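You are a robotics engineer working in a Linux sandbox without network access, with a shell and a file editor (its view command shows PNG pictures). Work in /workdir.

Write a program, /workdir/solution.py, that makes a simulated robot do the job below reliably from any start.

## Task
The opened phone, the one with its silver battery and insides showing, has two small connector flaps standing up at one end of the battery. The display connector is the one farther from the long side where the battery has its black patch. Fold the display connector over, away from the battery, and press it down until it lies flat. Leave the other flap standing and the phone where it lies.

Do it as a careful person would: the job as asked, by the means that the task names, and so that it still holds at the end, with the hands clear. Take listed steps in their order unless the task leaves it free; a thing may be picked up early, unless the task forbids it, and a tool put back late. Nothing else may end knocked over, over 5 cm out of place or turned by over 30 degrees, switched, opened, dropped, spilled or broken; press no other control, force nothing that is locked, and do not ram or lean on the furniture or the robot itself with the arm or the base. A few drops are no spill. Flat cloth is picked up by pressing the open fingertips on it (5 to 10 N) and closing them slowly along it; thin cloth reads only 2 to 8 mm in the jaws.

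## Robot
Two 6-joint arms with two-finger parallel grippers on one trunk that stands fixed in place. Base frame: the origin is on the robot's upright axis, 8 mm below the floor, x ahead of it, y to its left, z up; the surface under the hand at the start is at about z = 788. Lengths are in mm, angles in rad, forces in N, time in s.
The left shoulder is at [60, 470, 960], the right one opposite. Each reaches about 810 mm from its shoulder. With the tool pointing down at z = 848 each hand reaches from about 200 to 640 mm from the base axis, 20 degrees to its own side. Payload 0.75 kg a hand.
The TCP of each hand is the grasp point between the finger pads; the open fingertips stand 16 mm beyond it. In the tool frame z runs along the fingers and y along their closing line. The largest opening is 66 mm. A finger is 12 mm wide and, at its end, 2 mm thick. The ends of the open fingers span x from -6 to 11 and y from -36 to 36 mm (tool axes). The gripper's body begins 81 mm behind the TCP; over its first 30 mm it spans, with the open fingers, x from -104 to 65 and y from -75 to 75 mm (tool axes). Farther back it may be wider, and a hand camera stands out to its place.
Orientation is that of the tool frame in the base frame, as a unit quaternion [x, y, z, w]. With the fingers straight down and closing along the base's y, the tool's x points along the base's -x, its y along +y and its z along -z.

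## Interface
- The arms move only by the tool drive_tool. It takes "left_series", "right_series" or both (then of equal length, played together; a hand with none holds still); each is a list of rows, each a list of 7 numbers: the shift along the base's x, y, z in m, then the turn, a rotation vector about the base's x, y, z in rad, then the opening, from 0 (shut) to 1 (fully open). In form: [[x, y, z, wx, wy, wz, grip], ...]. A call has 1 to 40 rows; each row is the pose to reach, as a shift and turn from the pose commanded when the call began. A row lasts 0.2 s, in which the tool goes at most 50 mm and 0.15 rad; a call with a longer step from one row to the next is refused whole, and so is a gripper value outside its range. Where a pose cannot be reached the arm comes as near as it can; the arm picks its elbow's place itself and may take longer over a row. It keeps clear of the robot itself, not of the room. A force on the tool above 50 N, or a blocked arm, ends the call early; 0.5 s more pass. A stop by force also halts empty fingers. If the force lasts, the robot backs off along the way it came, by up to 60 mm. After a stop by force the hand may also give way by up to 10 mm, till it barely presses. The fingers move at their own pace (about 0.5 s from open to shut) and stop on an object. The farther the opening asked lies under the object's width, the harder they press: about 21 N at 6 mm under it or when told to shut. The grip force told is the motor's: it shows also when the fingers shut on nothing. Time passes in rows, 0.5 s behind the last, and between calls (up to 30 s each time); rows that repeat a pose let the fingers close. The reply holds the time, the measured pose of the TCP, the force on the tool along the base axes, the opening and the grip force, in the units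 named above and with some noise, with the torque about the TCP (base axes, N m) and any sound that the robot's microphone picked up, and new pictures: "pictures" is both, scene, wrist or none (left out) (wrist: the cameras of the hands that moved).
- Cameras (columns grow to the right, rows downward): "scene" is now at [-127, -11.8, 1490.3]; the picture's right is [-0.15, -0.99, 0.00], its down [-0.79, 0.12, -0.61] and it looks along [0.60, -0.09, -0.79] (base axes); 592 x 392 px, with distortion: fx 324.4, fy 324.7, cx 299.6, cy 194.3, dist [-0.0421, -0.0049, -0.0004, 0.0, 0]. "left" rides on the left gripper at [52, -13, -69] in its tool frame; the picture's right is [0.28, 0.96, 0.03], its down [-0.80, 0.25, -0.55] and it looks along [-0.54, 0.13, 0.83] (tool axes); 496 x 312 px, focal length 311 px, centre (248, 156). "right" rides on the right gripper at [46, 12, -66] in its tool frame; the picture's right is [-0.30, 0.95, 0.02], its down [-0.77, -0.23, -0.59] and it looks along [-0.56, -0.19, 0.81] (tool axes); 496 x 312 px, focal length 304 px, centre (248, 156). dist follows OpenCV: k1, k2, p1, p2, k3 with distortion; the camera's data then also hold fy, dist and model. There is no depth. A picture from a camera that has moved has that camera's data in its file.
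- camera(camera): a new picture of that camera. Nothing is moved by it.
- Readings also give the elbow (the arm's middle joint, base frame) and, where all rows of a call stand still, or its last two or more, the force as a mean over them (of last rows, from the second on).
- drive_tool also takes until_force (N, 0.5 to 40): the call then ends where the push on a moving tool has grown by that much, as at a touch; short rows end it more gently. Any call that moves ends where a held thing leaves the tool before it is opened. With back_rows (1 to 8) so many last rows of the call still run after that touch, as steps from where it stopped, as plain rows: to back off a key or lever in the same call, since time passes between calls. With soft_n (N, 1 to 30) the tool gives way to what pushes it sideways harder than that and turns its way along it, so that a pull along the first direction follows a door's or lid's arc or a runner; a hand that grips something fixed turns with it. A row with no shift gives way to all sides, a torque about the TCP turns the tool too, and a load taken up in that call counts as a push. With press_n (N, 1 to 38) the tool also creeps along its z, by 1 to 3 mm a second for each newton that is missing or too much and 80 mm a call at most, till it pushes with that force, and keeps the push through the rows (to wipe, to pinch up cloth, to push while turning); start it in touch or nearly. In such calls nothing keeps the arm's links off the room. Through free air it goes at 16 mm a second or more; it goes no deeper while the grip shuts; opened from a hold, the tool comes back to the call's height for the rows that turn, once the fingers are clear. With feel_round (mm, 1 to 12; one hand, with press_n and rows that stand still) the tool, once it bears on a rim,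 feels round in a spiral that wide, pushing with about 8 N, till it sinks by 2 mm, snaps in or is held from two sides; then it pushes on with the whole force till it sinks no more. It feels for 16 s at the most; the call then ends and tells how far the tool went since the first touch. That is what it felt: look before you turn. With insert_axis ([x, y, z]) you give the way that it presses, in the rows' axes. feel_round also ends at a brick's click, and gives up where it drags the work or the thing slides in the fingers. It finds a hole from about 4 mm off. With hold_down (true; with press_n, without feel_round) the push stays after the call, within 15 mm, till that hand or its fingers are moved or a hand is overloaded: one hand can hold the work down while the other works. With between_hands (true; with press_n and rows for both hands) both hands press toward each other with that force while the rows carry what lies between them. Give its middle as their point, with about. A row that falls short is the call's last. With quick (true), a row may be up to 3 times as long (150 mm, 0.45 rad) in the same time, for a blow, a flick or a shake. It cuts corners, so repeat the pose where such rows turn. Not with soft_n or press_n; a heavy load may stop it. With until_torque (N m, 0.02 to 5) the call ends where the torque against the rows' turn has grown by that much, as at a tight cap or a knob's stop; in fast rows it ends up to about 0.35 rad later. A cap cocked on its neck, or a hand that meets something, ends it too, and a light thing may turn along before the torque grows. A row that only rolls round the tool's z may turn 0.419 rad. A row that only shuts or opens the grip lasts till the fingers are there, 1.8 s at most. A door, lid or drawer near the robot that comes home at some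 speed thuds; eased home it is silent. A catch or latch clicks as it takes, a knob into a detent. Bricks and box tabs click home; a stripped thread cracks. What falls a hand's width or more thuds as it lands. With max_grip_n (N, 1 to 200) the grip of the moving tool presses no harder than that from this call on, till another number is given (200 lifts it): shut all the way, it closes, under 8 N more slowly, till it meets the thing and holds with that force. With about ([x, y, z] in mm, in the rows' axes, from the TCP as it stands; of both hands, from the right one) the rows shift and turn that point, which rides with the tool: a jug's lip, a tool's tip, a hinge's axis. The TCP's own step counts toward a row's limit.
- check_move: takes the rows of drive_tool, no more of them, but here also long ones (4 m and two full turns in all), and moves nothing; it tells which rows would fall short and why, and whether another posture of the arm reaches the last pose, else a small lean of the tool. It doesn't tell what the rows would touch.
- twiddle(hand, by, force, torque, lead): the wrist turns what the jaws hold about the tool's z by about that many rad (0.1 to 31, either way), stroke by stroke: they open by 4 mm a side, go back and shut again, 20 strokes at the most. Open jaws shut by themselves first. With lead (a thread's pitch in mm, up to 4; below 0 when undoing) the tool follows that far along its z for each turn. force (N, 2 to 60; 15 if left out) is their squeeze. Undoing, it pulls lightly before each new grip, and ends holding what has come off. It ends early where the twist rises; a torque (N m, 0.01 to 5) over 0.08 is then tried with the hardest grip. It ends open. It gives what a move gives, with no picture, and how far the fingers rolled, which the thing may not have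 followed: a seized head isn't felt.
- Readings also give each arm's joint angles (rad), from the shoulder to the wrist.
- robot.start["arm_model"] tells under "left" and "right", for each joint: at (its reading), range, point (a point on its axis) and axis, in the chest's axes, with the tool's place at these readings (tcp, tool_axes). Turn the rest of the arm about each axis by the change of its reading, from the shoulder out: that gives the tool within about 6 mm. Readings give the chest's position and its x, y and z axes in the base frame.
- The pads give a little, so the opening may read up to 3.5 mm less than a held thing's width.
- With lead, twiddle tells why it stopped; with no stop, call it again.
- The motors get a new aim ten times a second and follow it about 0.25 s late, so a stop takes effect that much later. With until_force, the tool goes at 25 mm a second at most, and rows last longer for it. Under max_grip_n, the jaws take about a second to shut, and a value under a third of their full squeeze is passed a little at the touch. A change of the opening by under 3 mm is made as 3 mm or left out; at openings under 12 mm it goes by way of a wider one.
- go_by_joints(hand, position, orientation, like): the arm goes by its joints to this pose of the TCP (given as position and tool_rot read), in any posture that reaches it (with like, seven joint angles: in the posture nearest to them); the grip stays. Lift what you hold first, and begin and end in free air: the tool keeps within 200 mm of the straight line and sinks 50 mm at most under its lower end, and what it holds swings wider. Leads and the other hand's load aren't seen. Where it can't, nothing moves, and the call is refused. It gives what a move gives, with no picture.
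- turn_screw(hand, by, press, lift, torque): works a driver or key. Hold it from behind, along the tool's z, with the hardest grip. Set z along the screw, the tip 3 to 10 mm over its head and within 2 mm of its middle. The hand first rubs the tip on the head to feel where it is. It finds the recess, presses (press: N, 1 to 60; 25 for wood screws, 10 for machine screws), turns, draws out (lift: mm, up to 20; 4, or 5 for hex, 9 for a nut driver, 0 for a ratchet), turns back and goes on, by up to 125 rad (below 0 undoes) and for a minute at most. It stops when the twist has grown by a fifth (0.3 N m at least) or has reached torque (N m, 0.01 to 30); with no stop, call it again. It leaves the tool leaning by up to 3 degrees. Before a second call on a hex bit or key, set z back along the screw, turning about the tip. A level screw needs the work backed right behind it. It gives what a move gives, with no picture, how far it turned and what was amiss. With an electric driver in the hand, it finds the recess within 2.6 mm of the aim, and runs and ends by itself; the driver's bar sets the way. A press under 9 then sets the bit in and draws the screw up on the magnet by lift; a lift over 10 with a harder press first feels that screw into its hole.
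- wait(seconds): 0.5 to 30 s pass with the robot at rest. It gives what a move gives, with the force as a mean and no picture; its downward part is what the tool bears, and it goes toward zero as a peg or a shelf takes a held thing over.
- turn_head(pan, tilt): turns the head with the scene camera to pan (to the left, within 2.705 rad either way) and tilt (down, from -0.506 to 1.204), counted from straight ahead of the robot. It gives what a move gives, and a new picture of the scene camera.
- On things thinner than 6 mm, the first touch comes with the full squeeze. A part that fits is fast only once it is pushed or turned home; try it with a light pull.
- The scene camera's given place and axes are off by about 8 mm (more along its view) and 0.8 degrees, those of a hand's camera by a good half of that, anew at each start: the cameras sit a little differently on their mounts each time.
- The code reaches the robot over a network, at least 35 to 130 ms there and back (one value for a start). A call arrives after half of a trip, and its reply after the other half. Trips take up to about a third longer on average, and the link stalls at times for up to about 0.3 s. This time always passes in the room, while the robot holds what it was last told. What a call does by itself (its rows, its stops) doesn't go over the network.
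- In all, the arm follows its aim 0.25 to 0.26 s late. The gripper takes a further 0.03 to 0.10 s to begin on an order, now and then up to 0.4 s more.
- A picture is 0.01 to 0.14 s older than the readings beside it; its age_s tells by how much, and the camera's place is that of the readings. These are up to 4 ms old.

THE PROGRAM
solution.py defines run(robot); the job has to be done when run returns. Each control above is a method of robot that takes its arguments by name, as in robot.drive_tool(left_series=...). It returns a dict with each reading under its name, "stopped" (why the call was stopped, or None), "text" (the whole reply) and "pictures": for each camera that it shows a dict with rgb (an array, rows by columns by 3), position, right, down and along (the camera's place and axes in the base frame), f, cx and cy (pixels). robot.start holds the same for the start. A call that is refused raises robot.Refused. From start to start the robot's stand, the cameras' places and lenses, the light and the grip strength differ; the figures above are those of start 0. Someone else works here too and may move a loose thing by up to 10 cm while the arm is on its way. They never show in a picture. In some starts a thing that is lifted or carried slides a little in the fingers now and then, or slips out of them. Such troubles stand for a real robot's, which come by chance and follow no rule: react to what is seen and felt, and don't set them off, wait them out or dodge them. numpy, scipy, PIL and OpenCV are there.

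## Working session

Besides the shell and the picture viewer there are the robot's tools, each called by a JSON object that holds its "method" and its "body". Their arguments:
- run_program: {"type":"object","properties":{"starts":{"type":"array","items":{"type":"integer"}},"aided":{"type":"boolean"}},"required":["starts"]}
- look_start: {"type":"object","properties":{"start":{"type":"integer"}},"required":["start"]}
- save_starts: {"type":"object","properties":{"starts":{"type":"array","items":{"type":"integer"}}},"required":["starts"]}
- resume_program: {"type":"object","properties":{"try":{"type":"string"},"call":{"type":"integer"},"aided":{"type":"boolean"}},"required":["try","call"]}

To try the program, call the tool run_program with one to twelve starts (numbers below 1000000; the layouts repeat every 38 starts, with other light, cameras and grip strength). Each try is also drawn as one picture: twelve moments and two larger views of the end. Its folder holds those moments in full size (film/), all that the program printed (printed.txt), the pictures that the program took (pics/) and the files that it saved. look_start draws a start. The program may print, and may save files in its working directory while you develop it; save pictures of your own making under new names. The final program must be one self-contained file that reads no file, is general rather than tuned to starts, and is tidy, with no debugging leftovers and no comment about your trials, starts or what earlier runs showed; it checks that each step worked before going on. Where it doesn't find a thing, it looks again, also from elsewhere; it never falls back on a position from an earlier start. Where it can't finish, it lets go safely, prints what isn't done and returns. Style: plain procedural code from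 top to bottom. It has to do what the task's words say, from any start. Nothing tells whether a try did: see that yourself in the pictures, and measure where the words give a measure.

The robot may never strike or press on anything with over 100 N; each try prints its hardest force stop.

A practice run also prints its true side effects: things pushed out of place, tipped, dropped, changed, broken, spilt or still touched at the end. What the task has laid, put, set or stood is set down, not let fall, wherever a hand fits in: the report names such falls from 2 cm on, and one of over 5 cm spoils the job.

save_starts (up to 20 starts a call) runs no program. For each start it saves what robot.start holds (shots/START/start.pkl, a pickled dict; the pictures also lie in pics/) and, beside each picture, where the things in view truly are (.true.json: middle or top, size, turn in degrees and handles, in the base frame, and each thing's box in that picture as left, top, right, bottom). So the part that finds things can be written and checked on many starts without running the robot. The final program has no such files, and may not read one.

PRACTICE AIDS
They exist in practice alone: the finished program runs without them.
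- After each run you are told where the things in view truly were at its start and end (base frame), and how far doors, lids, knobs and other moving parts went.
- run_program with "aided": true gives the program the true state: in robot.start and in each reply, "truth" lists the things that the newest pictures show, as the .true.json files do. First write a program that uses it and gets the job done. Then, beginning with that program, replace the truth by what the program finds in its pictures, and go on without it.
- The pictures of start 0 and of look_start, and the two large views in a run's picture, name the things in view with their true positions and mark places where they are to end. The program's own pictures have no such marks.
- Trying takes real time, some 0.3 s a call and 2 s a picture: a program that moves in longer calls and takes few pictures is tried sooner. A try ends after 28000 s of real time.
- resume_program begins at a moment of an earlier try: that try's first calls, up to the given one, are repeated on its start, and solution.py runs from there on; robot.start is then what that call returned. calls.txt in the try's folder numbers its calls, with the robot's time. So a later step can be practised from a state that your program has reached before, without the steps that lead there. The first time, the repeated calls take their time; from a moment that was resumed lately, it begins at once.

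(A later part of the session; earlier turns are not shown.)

{"method": "resume_program", "body": {"try": "016_start5032", "call": 19, "aided": true}}

```text
start 5032: the program ran to its end; ended at 55 s after 2 calls; force stops 0; side effects: iron cord is still touched; picture: runs/020_start5032/film.png
truly, at the start (base frame, mm): display connector middle [395.0, 7.0, 791.0], turned to 59.5 degrees (shut 0.0, open 100.0); taped camera module middle [394.0, 186.0, 897.0], turned -3.0 degrees; lens sticker strip middle [443.0, 187.0, 861.0], turned -3.0 degrees; carded battery middle [479.0, 319.0, 942.0], turned -120.0 degrees; green display box middle [500.0, 250.0, 890.0], turned -92.0 degrees; green display box middle [500.0, 251.0, 850.0], turned -92.0 degrees; green display box middle [501.0, 251.0, 810.0], turned -93.0 degrees; pry card middle [386.0, 89.0, 781.0], turned -13.0 degrees; display box middle [490.0, 258.0, 784.0], turned -93.0 degrees; screen protector pack middle [506.0, 142.0, 791.0], turned -91.0 degrees; phone volume key middle [367.0, 31.0, 785.0], slid to -0.0 (shut 0.0, open 1.0); main board middle [405.0, 32.0, 785.0], turned -93.0 degrees; wooden-handled pry stick middle [530.0, 96.0, 785.0], turned -5.0 degrees; phone power key middle [365.0, 5.0, 785.0], slid to -0.0 (shut 0.0, open 1.0); flux pen middle [544.0, 96.0, 792.0], turned -4.0 degrees; battery connector middle [425.0, 1.0, 792.0], turned to 96.0 degrees (shut 0.0, open 100.0)
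truly, at the end (base frame, mm): taped camera module middle [394.0, 186.0, 897.0], turned -3.0 degrees; lens sticker strip middle [443.0, 187.0, 861.0], turned -3.0 degrees; carded battery middle [479.0, 319.0, 942.0], turned -120.0 degrees; green display box middle [500.0, 250.0, 890.0], turned -92.0 degrees; green display box middle [500.0, 251.0, 850.0], turned -92.0 degrees; green display box middle [501.0, 251.0, 810.0], turned -93.0 degrees; pry card middle [386.0, 89.0, 781.0], turned -13.0 degrees; display box middle [490.0, 258.0, 784.0], turned -93.0 degrees; screen protector pack middle [506.0, 142.0, 791.0], turned -91.0 degrees; main board middle [405.0, 32.0, 785.0], turned -93.0 degrees; grey precision screwdriver middle [390.0, -228.0, 789.0], turned -174.0 degrees; grey screwdriver swivel cap middle [444.0, -222.0, 790.0], turned to 0.0 degrees (shut 0.0, open 360.0); steel tweezers middle [429.0, -183.0, 785.0], turned 14.0 degrees; steel tweezers leg middle [430.0, -190.0, 785.0], turned to -0.0 degrees (shut 0.0, open 5.0); wooden-handled pry stick middle [530.0, 96.0, 785.0], turned -5.0 degrees; pink precision screwdriver middle [415.0, -249.0, 788.0], turned 177.0 degrees
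truly, parts that move: display connector turns from 0 (shut) to 100 (open) degrees: 59.5 at the start, -0 to 59.5 on the way, -0 at the end; phone volume key slides from 0 (shut) to 1 (open) mm: -0 at the start, -0 to -0 on the way, -0 at the end; phone power key slides from 0 (shut) to 1 (open) mm: -0 at the start, -0 to -0 on the way, -0 at the end; battery connector turns from 0 (shut) to 100 (open) degrees: 96 at the start, 96 to 96 on the way, 96 at the end; steel tweezers leg turns from 0 (shut) to 5 (open) degrees: -0 at the start, -0 to -0 on the way, -0 at the end; grey screwdriver swivel cap turns from 0 (shut) to 360 (open) degrees: 0 at the start, 0 to 0 on the way, 0 at the end
[0.667, 0.274, 0.0, 1.239, 0.016, 1.627, 0.661] [-0.1, 0.1, 960.1]
```

```bash
cd /workdir && cat > solution.py <<'E'
def run(robot):
    r = robot.wait(seconds=1)
    print(r["time"], r["right_position"])
E
```

```text
(no output)
```

{"method": "resume_program", "body": {"try": "016_start5032", "call": 1, "aided": true}}

```text
start 5032: the program ran to its end; ended at 6 s after 1 calls; force stops 0; side effects: none; picture: runs/021_start5032/film.png
truly, at the start (base frame, mm): display connector middle [395.0, 7.0, 791.0], turned to 59.5 degrees (shut 0.0, open 100.0); taped camera module middle [394.0, 186.0, 897.0], turned -3.0 degrees; lens sticker strip middle [443.0, 187.0, 861.0], turned -3.0 degrees; carded battery middle [479.0, 319.0, 942.0], turned -120.0 degrees; green display box middle [500.0, 250.0, 890.0], turned -92.0 degrees; green display box middle [500.0, 251.0, 850.0], turned -92.0 degrees; green display box middle [501.0, 251.0, 810.0], turned -93.0 degrees; pry card middle [386.0, 89.0, 781.0], turned -13.0 degrees; display box middle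 [490.0, 258.0, 784.0], turned -93.0 degrees; screen protector pack middle [506.0, 142.0, 791.0], turned -91.0 degrees; phone volume key middle [367.0, 31.0, 785.0], slid to -0.0 (shut 0.0, open 1.0); main board middle [405.0, 32.0, 785.0], turned -93.0 degrees; wooden-handled pry stick middle [530.0, 96.0, 785.0], turned -5.0 degrees; phone power key middle [365.0, 5.0, 785.0], slid to -0.0 (shut 0.0, open 1.0); flux pen middle [544.0, 96.0, 792.0], turned -4.0 degrees; battery connector middle [425.0, 1.0, 792.0], turned to 96.0 degrees (shut 0.0, open 100.0)
truly, at the end (base frame, mm): display connector middle [395.0, 7.0, 791.0], turned to 59.5 degrees (shut 0.0, open 100.0); taped camera module middle [394.0, 186.0, 897.0], turned -3.0 degrees; phone battery middle [399.0, -37.0, 786.0], turned -95.0 degrees; lens sticker strip middle [443.0, 187.0, 861.0], turned -3.0 degrees; opened phone middle [401.0, -17.0, 783.0], turned -95.0 degrees; phone power key middle [365.0, 5.0, 785.0], slid to -0.0 (shut 0.0, open 1.0); battery connector middle [425.0, 1.0, 792.0], turned to 96.0 degrees (shut 0.0, open 100.0); phone volume key middle [367.0, 31.0, 785.0], slid to -0.0 (shut 0.0, open 1.0); carded battery middle [479.0, 319.0, 942.0], turned -120.0 degrees; green display box middle [500.0, 250.0, 890.0], turned -92.0 degrees; main board middle [405.0, 32.0, 785.0], turned -93.0 degrees; silicone repair mat middle [478.0, -88.0, 780.0], turned -93.0 degrees; sim tray middle [497.0, -67.0, 783.0], turned -78.0 degrees; phone back cover middle [499.0, -55.0, 782.0], turned -94.0 degrees; green display box middle [500.0, 251.0, 850.0], turned -92.0 degrees; steel tweezers middle [429.0, -183.0, 785.0], turned 14.0 degrees
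truly, parts that move: display connector turns from 0 (shut) to 100 (open) degrees: 59.5 at the start, 59.5 to 59.5 on the way, 59.5 at the end; phone volume key slides from 0 (shut) to 1 (open) mm: -0 at the start, -0 to -0 on the way, -0 at the end; phone power key slides from 0 (shut) to 1 (open) mm: -0 at the start, -0 to -0 on the way, -0 at the end; battery connector turns from 0 (shut) to 100 (open) degrees: 96 at the start, 96 to 96 on the way, 96 at the end
6.0 [368.4, -53.6, 924.9]
```

{"method": "resume_program", "body": {"try": "016_start5032", "call": 5, "aided": true}}

```text
start 5032: the program ran to its end; ended at 20 s after 1 calls; force stops 0; side effects: none; picture: runs/022_start5032/film.png
truly, at the start (base frame, mm): display connector middle [395.0, 7.0, 791.0], turned to 59.5 degrees (shut 0.0, open 100.0); taped camera module middle [394.0, 186.0, 897.0], turned -3.0 degrees; lens sticker strip middle [443.0, 187.0, 861.0], turned -3.0 degrees; carded battery middle [479.0, 319.0, 942.0], turned -120.0 degrees; green display box middle [500.0, 250.0, 890.0], turned -92.0 degrees; green display box middle [500.0, 251.0, 850.0], turned -92.0 degrees; green display box middle [501.0, 251.0, 810.0], turned -93.0 degrees; pry card middle [386.0, 89.0, 781.0], turned -13.0 degrees; display box middle [490.0, 258.0, 784.0], turned -93.0 degrees; screen protector pack middle [506.0, 142.0, 791.0], turned -91.0 degrees; phone volume key middle [367.0, 31.0, 785.0], slid to -0.0 (shut 0.0, open 1.0); main board middle [405.0, 32.0, 785.0], turned -93.0 degrees; wooden-handled pry stick middle [530.0, 96.0, 785.0], turned -5.0 degrees; phone power key middle [365.0, 5.0, 785.0], slid to -0.0 (shut 0.0, open 1.0); flux pen middle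 [544.0, 96.0, 792.0], turned -4.0 degrees; battery connector middle [425.0, 1.0, 792.0], turned to 96.0 degrees (shut 0.0, open 100.0)
truly, at the end (base frame, mm): display connector middle [395.0, 7.0, 791.0], turned to 59.5 degrees (shut 0.0, open 100.0); opened phone middle [401.0, -17.0, 783.0], turned -95.0 degrees; phone battery middle [399.0, -37.0, 786.0], turned -95.0 degrees; battery connector middle [425.0, 1.0, 792.0], turned to 96.0 degrees (shut 0.0, open 100.0); phone power key middle [365.0, 5.0, 785.0], slid to -0.0 (shut 0.0, open 1.0); main board middle [405.0, 32.0, 785.0], turned -93.0 degrees; phone volume key middle [367.0, 31.0, 785.0], slid to -0.0 (shut 0.0, open 1.0); taped camera module middle [394.0, 186.0, 897.0], turned -3.0 degrees; board cover middle [497.0, -9.0, 783.0], turned -94.0 degrees; pry card middle [386.0, 89.0, 781.0], turned -13.0 degrees; silicone repair mat middle [478.0, -88.0, 780.0], turned -93.0 degrees; phone back cover middle [499.0, -55.0, 782.0], turned -94.0 degrees; lens sticker strip middle [443.0, 187.0, 861.0], turned -3.0 degrees; wooden-handled pry stick middle [530.0, 96.0, 785.0], turned -5.0 degrees; carded battery middle [479.0, 319.0, 942.0], turned -120.0 degrees; phone middle frame middle [537.0, -90.0, 794.0], turned -94.0 degrees
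truly, parts that move: display connector turns from 0 (shut) to 100 (open) degrees: 59.5 at the start, 59.5 to 59.5 on the way, 59.5 at the end; phone volume key slides from 0 (shut) to 1 (open) mm: -0 at the start, -0 to -0 on the way, -0 at the end; phone power key slides from 0 (shut) to 1 (open) mm: -0 at the start, -0 to -0 on the way, -0 at the end; battery connector turns from 0 (shut) to 100 (open) degrees: 96 at the start, 96 to 96 on the way, 96 at the end
19.5 [395.4, -12.7, 811.4]
```

{"method": "resume_program", "body": {"try": "016_start5032", "call": 11, "aided": true}}

```text
start 5032: the program ran to its end; ended at 32 s after 1 calls; force stops 0; side effects: display flex is still touched; picture: runs/023_start5032/film.png
truly, at the start (base frame, mm): display connector middle [395.0, 7.0, 791.0], turned to 59.5 degrees (shut 0.0, open 100.0); taped camera module middle [394.0, 186.0, 897.0], turned -3.0 degrees; lens sticker strip middle [443.0, 187.0, 861.0], turned -3.0 degrees; carded battery middle [479.0, 319.0, 942.0], turned -120.0 degrees; green display box middle [500.0, 250.0, 890.0], turned -92.0 degrees; green display box middle [500.0, 251.0, 850.0], turned -92.0 degrees; green display box middle [501.0, 251.0, 810.0], turned -93.0 degrees; pry card middle [386.0, 89.0, 781.0], turned -13.0 degrees; display box middle [490.0, 258.0, 784.0], turned -93.0 degrees; screen protector pack middle [506.0, 142.0, 791.0], turned -91.0 degrees; phone volume key middle [367.0, 31.0, 785.0], slid to -0.0 (shut 0.0, open 1.0); main board middle [405.0, 32.0, 785.0], turned -93.0 degrees; wooden-handled pry stick middle [530.0, 96.0, 785.0], turned -5.0 degrees; phone power key middle [365.0, 5.0, 785.0], slid to -0.0 (shut 0.0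, open 1.0); flux pen middle [544.0, 96.0, 792.0], turned -4.0 degrees; battery connector middle [425.0, 1.0, 792.0], turned to 96.0 degrees (shut 0.0, open 100.0)
truly, at the end (base frame, mm): display connector middle [395.0, 10.0, 788.0], turned to 28.4 degrees (shut 0.0, open 100.0); battery connector middle [425.0, 1.0, 792.0], turned to 96.0 degrees (shut 0.0, open 100.0); opened phone middle [401.0, -17.0, 783.0], turned -95.0 degrees; main board middle [405.0, 32.0, 785.0], turned -93.0 degrees; phone power key middle [365.0, 5.0, 785.0], slid to -0.0 (shut 0.0, open 1.0); phone battery middle [399.0, -37.0, 786.0], turned -95.0 degrees; phone volume key middle [367.0, 31.0, 785.0], slid to -0.0 (shut 0.0, open 1.0); pry card middle [386.0, 89.0, 781.0], turned -13.0 degrees; taped camera module middle [394.0, 186.0, 897.0], turned -3.0 degrees; board cover middle [497.0, -9.0, 783.0], turned -94.0 degrees; phone back cover middle [499.0, -55.0, 782.0], turned -94.0 degrees; silicone repair mat middle [478.0, -88.0, 780.0], turned -93.0 degrees; lens sticker strip middle [443.0, 187.0, 861.0], turned -3.0 degrees; wooden-handled pry stick middle [530.0, 96.0, 785.0], turned -5.0 degrees; carded battery middle [479.0, 319.0, 942.0], turned -120.0 degrees; green display box middle [500.0, 250.0, 890.0], turned -92.0 degrees
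truly, parts that move: display connector turns from 0 (shut) to 100 (open) degrees: 59.5 at the start, 28.4 to 59.5 on the way, 28.4 at the end; phone volume key slides from 0 (shut) to 1 (open) mm: -0 at the start, -0 to -0 on the way, -0 at the end; phone power key slides from 0 (shut) to 1 (open) mm: -0 at the start, -0 to -0 on the way, -0 at the end; battery connector turns from 0 (shut) to 100 (open) degrees: 96 at the start, 96 to 96 on the way, 96 at the end
32.1 [396.9, 5.7, 804.5]
```

{"method": "resume_program", "body": {"try": "016_start5032", "call": 17, "aided": true}}

```text
start 5032: the program ran to its end; ended at 44 s after 1 calls; force stops 0; side effects: iron cord is still touched; picture: runs/024_start5032/film.png
truly, at the start (base frame, mm): display connector middle [395.0, 7.0, 791.0], turned to 59.5 degrees (shut 0.0, open 100.0); taped camera module middle [394.0, 186.0, 897.0], turned -3.0 degrees; lens sticker strip middle [443.0, 187.0, 861.0], turned -3.0 degrees; carded battery middle [479.0, 319.0, 942.0], turned -120.0 degrees; green display box middle [500.0, 250.0, 890.0], turned -92.0 degrees; green display box middle [500.0, 251.0, 850.0], turned -92.0 degrees; green display box middle [501.0, 251.0, 810.0], turned -93.0 degrees; pry card middle [386.0, 89.0, 781.0], turned -13.0 degrees; display box middle [490.0, 258.0, 784.0], turned -93.0 degrees; screen protector pack middle [506.0, 142.0, 791.0], turned -91.0 degrees; phone volume key middle [367.0, 31.0, 785.0], slid to -0.0 (shut 0.0, open 1.0); main board middle [405.0, 32.0, 785.0], turned -93.0 degrees; wooden-handled pry stick middle [530.0, 96.0, 785.0], turned -5.0 degrees; phone power key middle [365.0, 5.0, 785.0], slid to -0.0 (shut 0.0, open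 1.0); flux pen middle [544.0, 96.0, 792.0], turned -4.0 degrees; battery connector middle [425.0, 1.0, 792.0], turned to 96.0 degrees (shut 0.0, open 100.0)
truly, at the end (base frame, mm): display connector middle [395.0, 10.0, 786.0], turned to -0.0 degrees (shut 0.0, open 100.0); battery connector middle [425.0, 1.0, 792.0], turned to 96.0 degrees (shut 0.0, open 100.0); opened phone middle [401.0, -17.0, 783.0], turned -95.0 degrees; main board middle [405.0, 32.0, 785.0], turned -93.0 degrees; phone power key middle [365.0, 5.0, 785.0], slid to -0.0 (shut 0.0, open 1.0); phone battery middle [400.0, -37.0, 786.0], turned -95.0 degrees; phone volume key middle [367.0, 31.0, 785.0], slid to -0.0 (shut 0.0, open 1.0); taped camera module middle [394.0, 186.0, 897.0], turned -3.0 degrees; pry card middle [386.0, 89.0, 781.0], turned -13.0 degrees; board cover middle [497.0, -9.0, 783.0], turned -94.0 degrees; phone back cover middle [499.0, -55.0, 782.0], turned -94.0 degrees; silicone repair mat middle [478.0, -88.0, 780.0], turned -93.0 degrees; sim tray middle [497.0, -67.0, 783.0], turned -78.0 degrees; lens sticker strip middle [443.0, 187.0, 861.0], turned -3.0 degrees; wooden-handled pry stick middle [530.0, 96.0, 785.0], turned -5.0 degrees; carded battery middle [479.0, 319.0, 942.0], turned -120.0 degrees
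truly, parts that move: display connector turns from 0 (shut) to 100 (open) degrees: 59.5 at the start, -0 to 59.5 on the way, -0 at the end; phone volume key slides from 0 (shut) to 1 (open) mm: -0 at the start, -0 to -0 on the way, -0 at the end; phone power key slides from 0 (shut) to 1 (open) mm: -0 at the start, -0 to -0 on the way, -0 at the end; battery connector turns from 0 (shut) to 100 (open) degrees: 96 at the start, 96 to 96 on the way, 96 at the end
44.4 [397.4, 6.3, 828.8]
```

```bash
cd /workdir && python - <<'E'
from PIL import Image, ImageDraw
import glob, numpy as np
rows=[]
for run in ['016_start5032','017_start5032','018_start5032','020_start5032']:
    fs=sorted(glob.glob(f'runs/{run}/film/*'))
    seen=set(); ims=[]
    for f in fs:
        t=f.split('_')[-1]
        if t in seen: continue
        seen.add(t)
        im=Image.open(f).convert('RGB'); a=np.array(im).astype(float)
        c=a[205:255,415:465]
        y=(c[...,0]+c[...,1])/2-c[...,2]
        m=(y>70)&(c[...,1]>0.7*c[...,0])&(c[...,2]<70)
        rr,cc=np.nonzero(m)
        print(run,t,m.sum(),round(cc.mean(),2) if m.sum() else None, round(rr.mean(),2) if m.sum() else None)
        k=im.crop((400,190,470,260)).resize((175,175),Image.LANCZOS); ImageDraw.Draw(k).text((2,2),run[:3]+' '+t,fill='white'); ims.append(k)
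    rows.append(ims)
W=max(map(len,rows))
out=Image.new('RGB',(175*W,175*len(rows)))
for i,r in enumerate(rows):
    for j,k in enumerate(r): out.paste(k,(175*j,175*i))
out.save('v/cord3.png')
E
```

```text
016_start5032 0s.png 87 22.67 17.54
016_start5032 10s.png 94 22.74 17.4
016_start5032 16s.png 94 22.74 17.4
016_start5032 22s.png 94 22.74 17.4
016_start5032 28s.png 95 22.79 17.33
016_start5032 34s.png 94 22.78 17.45
016_start5032 40s.png 98 21.9 17.67
016_start5032 48s.png 93 21.91 17.63
017_start5032 0s.png 87 22.67 17.54
017_start5032 25s.png 95 22.79 17.33
017_start5032 49s.png 95 22.79 17.33
018_start5032 0s.png 87 22.67 17.54
018_start5032 24s.png 95 22.79 17.33
018_start5032 48s.png 95 22.79 17.33
020_start5032 45s.png 80 22.02 17.42
020_start5032 52s.png 89 21.93 17.62
020_start5032 55s.png 83 21.93 17.41
```

View /workdir/v/cord3.png

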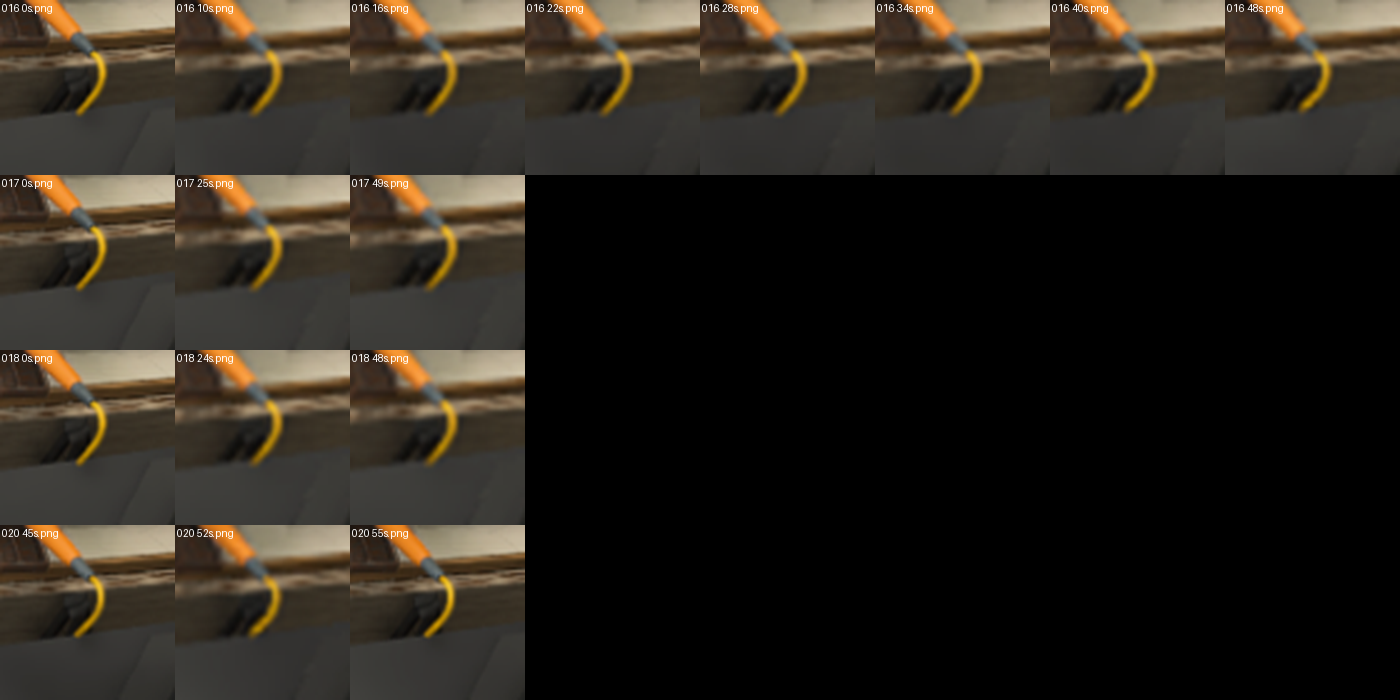

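```bash
cd /workdir && cat > solution.py <<'E'
def run(robot):
    s = robot.start
    print(s["time"], s.get("heard"), s["right_contact_force"])
    r = robot.wait(seconds=6)
    print(r["time"], r.get("heard"), r["right_contact_force"])
E
```

```text
(no output)
```

{"method": "resume_program", "body": {"try": "016_start5032", "call": 14, "aided": true}}

```text
start 5032: the program ran to its end; ended at 43 s after 1 calls; force stops 0; side effects: display flex is still touched; picture: runs/025_start5032/film.png
truly, at the start (base frame, mm): display connector middle [395.0, 7.0, 791.0], turned to 59.5 degrees (shut 0.0, open 100.0); taped camera module middle [394.0, 186.0, 897.0], turned -3.0 degrees; lens sticker strip middle [443.0, 187.0, 861.0], turned -3.0 degrees; carded battery middle [479.0, 319.0, 942.0], turned -120.0 degrees; green display box middle [500.0, 250.0, 890.0], turned -92.0 degrees; green display box middle [500.0, 251.0, 850.0], turned -92.0 degrees; green display box middle [501.0, 251.0, 810.0], turned -93.0 degrees; pry card middle [386.0, 89.0, 781.0], turned -13.0 degrees; display box middle [490.0, 258.0, 784.0], turned -93.0 degrees; screen protector pack middle [506.0, 142.0, 791.0], turned -91.0 degrees; phone volume key middle [367.0, 31.0, 785.0], slid to -0.0 (shut 0.0, open 1.0); main board middle [405.0, 32.0, 785.0], turned -93.0 degrees; wooden-handled pry stick middle [530.0, 96.0, 785.0], turned -5.0 degrees; phone power key middle [365.0, 5.0, 785.0], slid to -0.0 (shut 0.0, open 1.0); flux pen middle [544.0, 96.0, 792.0], turned -4.0 degrees; battery connector middle [425.0, 1.0, 792.0], turned to 96.0 degrees (shut 0.0, open 100.0)
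truly, at the end (base frame, mm): display connector middle [395.0, 10.0, 786.0], turned to 8.8 degrees (shut 0.0, open 100.0); battery connector middle [425.0, 1.0, 792.0], turned to 96.0 degrees (shut 0.0, open 100.0); opened phone middle [401.0, -17.0, 783.0], turned -95.0 degrees; main board middle [405.0, 32.0, 785.0], turned -93.0 degrees; phone power key middle [365.0, 5.0, 785.0], slid to -0.0 (shut 0.0, open 1.0); phone battery middle [399.0, -37.0, 786.0], turned -95.0 degrees; phone volume key middle [367.0, 31.0, 785.0], slid to -0.0 (shut 0.0, open 1.0); pry card middle [386.0, 89.0, 781.0], turned -13.0 degrees; taped camera module middle [394.0, 186.0, 897.0], turned -3.0 degrees; board cover middle [497.0, -9.0, 783.0], turned -94.0 degrees; phone back cover middle [499.0, -55.0, 782.0], turned -94.0 degrees; silicone repair mat middle [478.0, -88.0, 780.0], turned -93.0 degrees; lens sticker strip middle [443.0, 187.0, 861.0], turned -3.0 degrees; wooden-handled pry stick middle [530.0, 96.0, 785.0], turned -5.0 degrees; carded battery middle [479.0, 319.0, 942.0], turned -120.0 degrees; green display box middle [500.0, 250.0, 890.0], turned -92.0 degrees
truly, parts that move: display connector turns from 0 (shut) to 100 (open) degrees: 59.5 at the start, 8.8 to 59.5 on the way, 8.8 at the end; phone volume key slides from 0 (shut) to 1 (open) mm: -0 at the start, -0 to -0 on the way, -0 at the end; phone power key slides from 0 (shut) to 1 (open) mm: -0 at the start, -0 to -0 on the way, -0 at the end; battery connector turns from 0 (shut) to 100 (open) degrees: 96 at the start, 96 to 96 on the way, 96 at the end
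36.2 None [-10.5, -12.0, 6.3]
42.8 None [-9.5, -13.3, 5.9]
```

{"method": "resume_program", "body": {"try": "016_start5032", "call": 15, "aided": true}}

```text
start 5032: the program ran to its end; ended at 45 s after 1 calls; force stops 0; side effects: display flex is still touched; picture: runs/026_start5032/film.png
truly, at the start (base frame, mm): display connector middle [395.0, 7.0, 791.0], turned to 59.5 degrees (shut 0.0, open 100.0); taped camera module middle [394.0, 186.0, 897.0], turned -3.0 degrees; lens sticker strip middle [443.0, 187.0, 861.0], turned -3.0 degrees; carded battery middle [479.0, 319.0, 942.0], turned -120.0 degrees; green display box middle [500.0, 250.0, 890.0], turned -92.0 degrees; green display box middle [500.0, 251.0, 850.0], turned -92.0 degrees; green display box middle [501.0, 251.0, 810.0], turned -93.0 degrees; pry card middle [386.0, 89.0, 781.0], turned -13.0 degrees; display box middle [490.0, 258.0, 784.0], turned -93.0 degrees; screen protector pack middle [506.0, 142.0, 791.0], turned -91.0 degrees; phone volume key middle [367.0, 31.0, 785.0], slid to -0.0 (shut 0.0, open 1.0); main board middle [405.0, 32.0, 785.0], turned -93.0 degrees; wooden-handled pry stick middle [530.0, 96.0, 785.0], turned -5.0 degrees; phone power key middle [365.0, 5.0, 785.0], slid to -0.0 (shut 0.0, open 1.0); flux pen middle [544.0, 96.0, 792.0], turned -4.0 degrees; battery connector middle [425.0, 1.0, 792.0], turned to 96.0 degrees (shut 0.0, open 100.0)
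truly, at the end (base frame, mm): display connector middle [395.0, 10.0, 786.0], turned to -0.0 degrees (shut 0.0, open 100.0); battery connector middle [425.0, 2.0, 792.0], turned to 96.0 degrees (shut 0.0, open 100.0); opened phone middle [401.0, -16.0, 783.0], turned -95.0 degrees; main board middle [406.0, 32.0, 785.0], turned -93.0 degrees; phone power key middle [365.0, 5.0, 785.0], slid to -0.0 (shut 0.0, open 1.0); phone battery middle [400.0, -37.0, 786.0], turned -95.0 degrees; phone volume key middle [367.0, 32.0, 785.0], slid to -0.0 (shut 0.0, open 1.0); pry card middle [386.0, 89.0, 781.0], turned -13.0 degrees; taped camera module middle [394.0, 186.0, 897.0], turned -3.0 degrees; board cover middle [497.0, -9.0, 783.0], turned -94.0 degrees; phone back cover middle [499.0, -55.0, 782.0], turned -94.0 degrees; silicone repair mat middle [478.0, -88.0, 780.0], turned -93.0 degrees; lens sticker strip middle [443.0, 187.0, 861.0], turned -3.0 degrees; wooden-handled pry stick middle [530.0, 96.0, 785.0], turned -5.0 degrees; carded battery middle [479.0, 319.0, 942.0], turned -120.0 degrees; green display box middle [500.0, 250.0, 890.0], turned -92.0 degrees
truly, parts that move: display connector turns from 0 (shut) to 100 (open) degrees: 59.5 at the start, -0 to 59.5 on the way, -0 at the end; phone volume key slides from 0 (shut) to 1 (open) mm: -0 at the start, -0 to -0 on the way, -0 at the end; phone power key slides from 0 (shut) to 1 (open) mm: -0 at the start, -0 to -0 on the way, -0 at the end; battery connector turns from 0 (shut) to 100 (open) degrees: 96 at the start, 96 to 96 on the way, 96 at the end
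38.1 click [-5.1, -5.8, 7.4]
44.7 None [-3.8, -6.6, 6.8]
```

```bash
cd /workdir && cat > cordm.py <<'E'
from PIL import Image
import glob, numpy as np, sys
for run in sys.argv[1:]:
    fs=sorted(glob.glob(f'runs/{run}/film/*'))
    seen=set(); out=[]
    for f in fs:
        t=f.split('_')[-1]
        if t in seen: continue
        seen.add(t)
        a=np.array(Image.open(f).convert('RGB')).astype(float)
        c=a[205:255,415:465]
        y=(c[...,0]+c[...,1])/2-c[...,2]
        m=(y>70)&(c[...,1]>0.7*c[...,0])&(c[...,2]<70)
        rr,cc=np.nonzero(m)
        out.append(f"{t[:-4]}:{m.sum()},{cc.mean():.2f}")
    print(run,*out)
E
python cordm.py 021_start5032 022_start5032 023_start5032 024_start5032 025_start5032 026_start5032
```

```text
021_start5032 0s:87,22.67 6s:94,22.74
022_start5032 0s:87,22.67 10s:94,22.74 16s:94,22.74 20s:85,22.68
023_start5032 0s:87,22.67 10s:94,22.74 16s:94,22.74 22s:94,22.74 28s:95,22.79 32s:85,22.68
024_start5032 28s:86,22.67 34s:94,22.84 40s:92,22.04 44s:80,22.02
025_start5032 28s:86,22.67 34s:94,22.84 43s:96,22.78
026_start5032 28s:86,22.67 34s:94,22.84 45s:94,22.90
```

```bash
cd /workdir && cat core.py main2.py > solution.py && cmp solution.py final_v1.py && echo restored
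```

```text
restored
```

{"method": "run_program", "body": {"starts": [7603,7616,7620,7621,7622,7623,7624,7626,7628,7629,7630,7631]}}

```text
start 7603: the program ran to its end; ended at 47 s after 19 calls; force stops 0; side effects: none; picture: runs/027_start7603/film.png
truly, at the start (base frame, mm): taped camera module middle [442.0, 243.0, 902.0], turned 1.0 degrees; blue sticker middle [394.0, 245.0, 871.0], turned 1.0 degrees; lens sticker strip middle [490.0, 247.0, 866.0], turned 1.0 degrees; carded battery middle [517.0, 377.0, 947.0], turned -121.0 degrees; green display box middle [542.0, 314.0, 893.0], turned -88.0 degrees; pry card middle [440.0, 145.0, 786.0], turned -9.0 degrees; green display box middle [542.0, 314.0, 854.0], turned -88.0 degrees; phone volume key middle [425.0, 86.0, 789.0], slid to -0.0 (shut 0.0, open 1.0); main board middle [464.0, 90.0, 789.0], turned -89.0 degrees; phone power key middle [425.0, 60.0, 789.0], slid to -0.0 (shut 0.0, open 1.0); green display box middle [542.0, 315.0, 814.0], turned -89.0 degrees; screen protector pack middle [556.0, 206.0, 796.0], turned -87.0 degrees; phone battery middle [462.0, 21.0, 790.0], turned -91.0 degrees; display box middle [532.0, 321.0, 788.0], turned -89.0 degrees; opened phone middle [463.0, 41.0, 788.0], turned -91.0 degrees; soldering iron middle [399.0, -303.0, 856.0], turned -172.0 degrees
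truly, at the end (base frame, mm): display connector middle [456.0, 68.0, 790.0], turned to -0.0 degrees (shut 0.0, open 100.0); battery connector middle [485.0, 61.0, 796.0], turned to 96.0 degrees (shut 0.0, open 100.0); phone power key middle [426.0, 61.0, 789.0], slid to -0.0 (shut 0.0, open 1.0); phone battery middle [463.0, 21.0, 790.0], turned -91.0 degrees; opened phone middle [463.0, 42.0, 788.0], turned -91.0 degrees; phone volume key middle [426.0, 87.0, 789.0], slid to -0.0 (shut 0.0, open 1.0); main board middle [464.0, 91.0, 789.0], turned -89.0 degrees; pry card middle [440.0, 145.0, 786.0], turned -9.0 degrees; taped camera module middle [442.0, 243.0, 902.0], turned 1.0 degrees; board cover middle [558.0, 55.0, 788.0], turned -90.0 degrees; blue sticker middle [394.0, 245.0, 871.0], turned 1.0 degrees; phone back cover middle [563.0, 9.0, 787.0], turned -90.0 degrees; silicone repair mat middle [545.0, -25.0, 785.0], turned -89.0 degrees; lens sticker strip middle [490.0, 247.0, 866.0], turned 1.0 degrees; wooden-handled pry stick middle [583.0, 162.0, 789.0], turned -1.0 degrees; phone middle frame middle [603.0, -23.0, 799.0], turned -90.0 degrees
truly, parts that move: phone volume key slides from 0 (shut) to 1 (open) mm: -0 at the start, -0 to -0 on the way, -0 at the end; phone power key slides from 0 (shut) to 1 (open) mm: -0 at the start, -0 to -0 on the way, -0 at the end; display connector turns from 0 (shut) to 100 (open) degrees: 47.1 at the start, -0 to 47.1 on the way, -0 at the end; battery connector turns from 0 (shut) to 100 (open) degrees: 96 at the start, 96 to 96 on the way, 96 at the end; steel tweezers leg turns from 0 (shut) to 5 (open) degrees: -0 at the start, -0 to -0 on the way, -0 at the end
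The display connector is seen at 1 degrees, with a click heard.
Done: the display connector is folded over and pressed flat.

start 7616: the program ran to its end; ended at 47 s after 19 calls; force stops 0; side effects: iron cord is still touched; picture: runs/027_start7616/film.png
truly, at the start (base frame, mm): display connector middle [395.0, 7.0, 791.0], turned to 59.5 degrees (shut 0.0, open 100.0); taped camera module middle [394.0, 186.0, 897.0], turned -3.0 degrees; blue sticker middle [347.0, 192.0, 867.0], turned -3.0 degrees; lens sticker strip middle [443.0, 187.0, 861.0], turned -3.0 degrees; green display box middle [500.0, 250.0, 890.0], turned -92.0 degrees; carded battery middle [479.0, 319.0, 942.0], turned -120.0 degrees; steel tweezers middle [429.0, -183.0, 785.0], turned 14.0 degrees; grey precision screwdriver middle [390.0, -228.0, 789.0], turned -174.0 degrees; steel tweezers leg middle [430.0, -189.0, 785.0], turned to -0.0 degrees (shut 0.0, open 5.0); grey screwdriver swivel cap middle [444.0, -222.0, 790.0], turned to 0.0 degrees (shut 0.0, open 360.0); pink precision screwdriver middle [415.0, -249.0, 788.0], turned 177.0 degrees; rubber band middle [464.0, -212.0, 782.0]; metal spudger middle [438.0, -241.0, 782.0], turned -174.0 degrees; green display box middle [500.0, 251.0, 850.0], turned -92.0 degrees; cleaning toothbrush middle [406.0, -273.0, 789.0], turned -4.0 degrees; pink screwdriver swivel cap middle [473.0, -252.0, 788.0], turned to 0.1 degrees (shut 0.0, open 360.0)
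truly, at the end (base frame, mm): display connector middle [395.0, 10.0, 786.0], turned to -0.0 degrees (shut 0.0, open 100.0); taped camera module middle [394.0, 186.0, 897.0], turned -3.0 degrees; blue sticker middle [347.0, 192.0, 867.0], turned -3.0 degrees; battery connector middle [425.0, 1.0, 792.0], turned to 96.0 degrees (shut 0.0, open 100.0); phone power key middle [365.0, 5.0, 785.0], slid to -0.0 (shut 0.0, open 1.0); phone battery middle [399.0, -37.0, 786.0], turned -95.0 degrees; phone volume key middle [367.0, 31.0, 785.0], slid to -0.0 (shut 0.0, open 1.0); opened phone middle [401.0, -17.0, 783.0], turned -95.0 degrees; main board middle [405.0, 32.0, 785.0], turned -93.0 degrees; lens sticker strip middle [443.0, 187.0, 861.0], turned -3.0 degrees; pry card middle [386.0, 89.0, 781.0], turned -13.0 degrees; green display box middle [500.0, 250.0, 890.0], turned -92.0 degrees; carded battery middle [479.0, 319.0, 942.0], turned -120.0 degrees; board cover middle [497.0, -9.0, 783.0], turned -94.0 degrees; phone back cover middle [499.0, -55.0, 782.0], turned -94.0 degrees; sim tray middle [497.0, -66.0, 783.0], turned -78.0 degrees
truly, parts that move: display connector turns from 0 (shut) to 100 (open) degrees: 59.5 at the start, -0 to 59.5 on the way, -0 at the end; steel tweezers leg turns from 0 (shut) to 5 (open) degrees: -0 at the start, -0 to -0 on the way, -0 at the end; grey screwdriver swivel cap turns from 0 (shut) to 360 (open) degrees: 0 at the start, 0 to 0 on the way, 0 at the end; pink screwdriver swivel cap turns from 0 (shut) to 360 (open) degrees: 0.1 at the start, 0.1 to 0.1 on the way, 0.1 at the end; battery connector turns from 0 (shut) to 100 (open) degrees: 96 at the start, 96 to 96 on the way, 96 at the end; phone power key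 slides from 0 (shut) to 1 (open) mm: -0 at the start, -0 to -0 on the way, -0 at the end; phone volume key slides from 0 (shut) to 1 (open) mm: -0 at the start, -0 to -0 on the way, -0 at the end
The display connector is seen at 1 degrees, with a click heard.
Done: the display connector is folded over and pressed flat.

start 7620: the program ran to its end; ended at 46 s after 19 calls; force stops 0; side effects: none; picture: runs/027_start7620/film.png
truly, at the start (base frame, mm): display connector middle [402.0, 15.0, 789.0], turned to 79.1 degrees (shut 0.0, open 100.0); taped camera module middle [406.0, 196.0, 895.0], turned -4.0 degrees; blue sticker middle [358.0, 203.0, 865.0], turned -4.0 degrees; lens sticker strip middle [454.0, 196.0, 859.0], turned -4.0 degrees; green display box middle [514.0, 257.0, 890.0], turned -94.0 degrees; carded battery middle [517.0, 326.0, 940.0], turned -47.0 degrees; green display box middle [514.0, 258.0, 849.0], turned -94.0 degrees; steel tweezers middle [431.0, -174.0, 783.0], turned 12.0 degrees; grey precision screwdriver middle [391.0, -218.0, 787.0], turned -175.0 degrees; steel tweezers leg middle [432.0, -180.0, 783.0], turned to -0.0 degrees (shut 0.0, open 5.0); green display box middle [514.0, 259.0, 809.0], turned -94.0 degrees; phone battery middle [405.0, -27.0, 784.0], turned -96.0 degrees; pry card middle [395.0, 99.0, 779.0], turned -14.0 degrees; grey screwdriver swivel cap middle [445.0, -214.0, 787.0], turned to 0.0 degrees (shut 0.0, open 360.0); soldering iron middle [311.0, -343.0, 849.0], turned -178.0 degrees; opened phone middle [408.0, -7.0, 781.0], turned -96.0 degrees
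truly, at the end (base frame, mm): display connector middle [402.0, 20.0, 783.0], turned to -0.0 degrees (shut 0.0, open 100.0); taped camera module middle [406.0, 196.0, 895.0], turned -4.0 degrees; battery connector middle [432.0, 11.0, 790.0], turned to 96.0 degrees (shut 0.0, open 100.0); phone power key middle [372.0, 16.0, 783.0], slid to -0.0 (shut 0.0, open 1.0); phone battery middle [405.0, -27.0, 784.0], turned -96.0 degrees; opened phone middle [408.0, -7.0, 781.0], turned -96.0 degrees; phone volume key middle [375.0, 42.0, 783.0], slid to -0.0 (shut 0.0, open 1.0); main board middle [413.0, 42.0, 783.0], turned -94.0 degrees; blue sticker middle [358.0, 203.0, 865.0], turned -4.0 degrees; pry card middle [395.0, 99.0, 779.0], turned -14.0 degrees; board cover middle [504.0, -1.0, 781.0], turned -95.0 degrees; lens sticker strip middle [454.0, 196.0, 859.0], turned -4.0 degrees; phone back cover middle [505.0, -48.0, 780.0], turned -96.0 degrees; sim tray middle [502.0, -59.0, 781.0], turned -79.0 degrees; silicone repair mat middle [483.0, -80.0, 778.0], turned -94.0 degrees; green display box middle [514.0, 257.0, 890.0], turned -94.0 degrees
truly, parts that move: display connector turns from 0 (shut) to 100 (open) degrees: 79.1 at the start, -0 to 79.1 on the way, -0 at the end; steel tweezers leg turns from 0 (shut) to 5 (open) degrees: -0 at the start, -0 to -0 on the way, -0 at the end; grey screwdriver swivel cap turns from 0 (shut) to 360 (open) degrees: 0 at the start, 0 to 0 on the way, 0 at the end; phone power key slides from 0 (shut) to 1 (open) mm: -0 at the start, -0 to -0 on the way, -0 at the end; battery connector turns from 0 (shut) to 100 (open) degrees: 96 at the start, 96 to 96 on the way, 96 at the end; phone volume key slides from 0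 (shut) to 1 (open) mm: -0 at the start, -0 to -0 on the way, -0 at the end
The display connector is seen at 0 degrees, with a click heard.
Done: the display connector is folded over and pressed flat.

start 7621: the program ran to its end; ended at 49 s after 20 calls; force stops 0; side effects: none; picture: runs/027_start7621/film.png
truly, at the start (base frame, mm): display connector middle [435.0, 28.0, 794.0], turned to 52.5 degrees (shut 0.0, open 100.0); taped camera module middle [436.0, 206.0, 901.0], turned -3.0 degrees; blue sticker middle [388.0, 212.0, 870.0], turned -3.0 degrees; lens sticker strip middle [484.0, 207.0, 864.0], turned -3.0 degrees; carded battery middle [523.0, 328.0, 946.0], turned -81.0 degrees; green display box middle [542.0, 269.0, 894.0], turned -93.0 degrees; green display box middle [542.0, 269.0, 854.0], turned -93.0 degrees; soldering iron middle [350.0, -335.0, 855.0], turned -176.0 degrees; pry card middle [426.0, 109.0, 784.0], turned -13.0 degrees; grey precision screwdriver middle [428.0, -209.0, 792.0], turned -174.0 degrees; steel tweezers middle [467.0, -164.0, 788.0], turned 13.0 degrees; green display box middle [542.0, 270.0, 813.0], turned -93.0 degrees; steel tweezers leg middle [468.0, -170.0, 788.0], turned to -0.0 degrees (shut 0.0, open 5.0); phone battery middle [439.0, -17.0, 789.0], turned -95.0 degrees; phone volume key middle [407.0, 51.0, 788.0], slid to -0.0 (shut 0.0, open 1.0); pink precision screwdriver middle [452.0, -229.0, 791.0], turned 177.0 degrees
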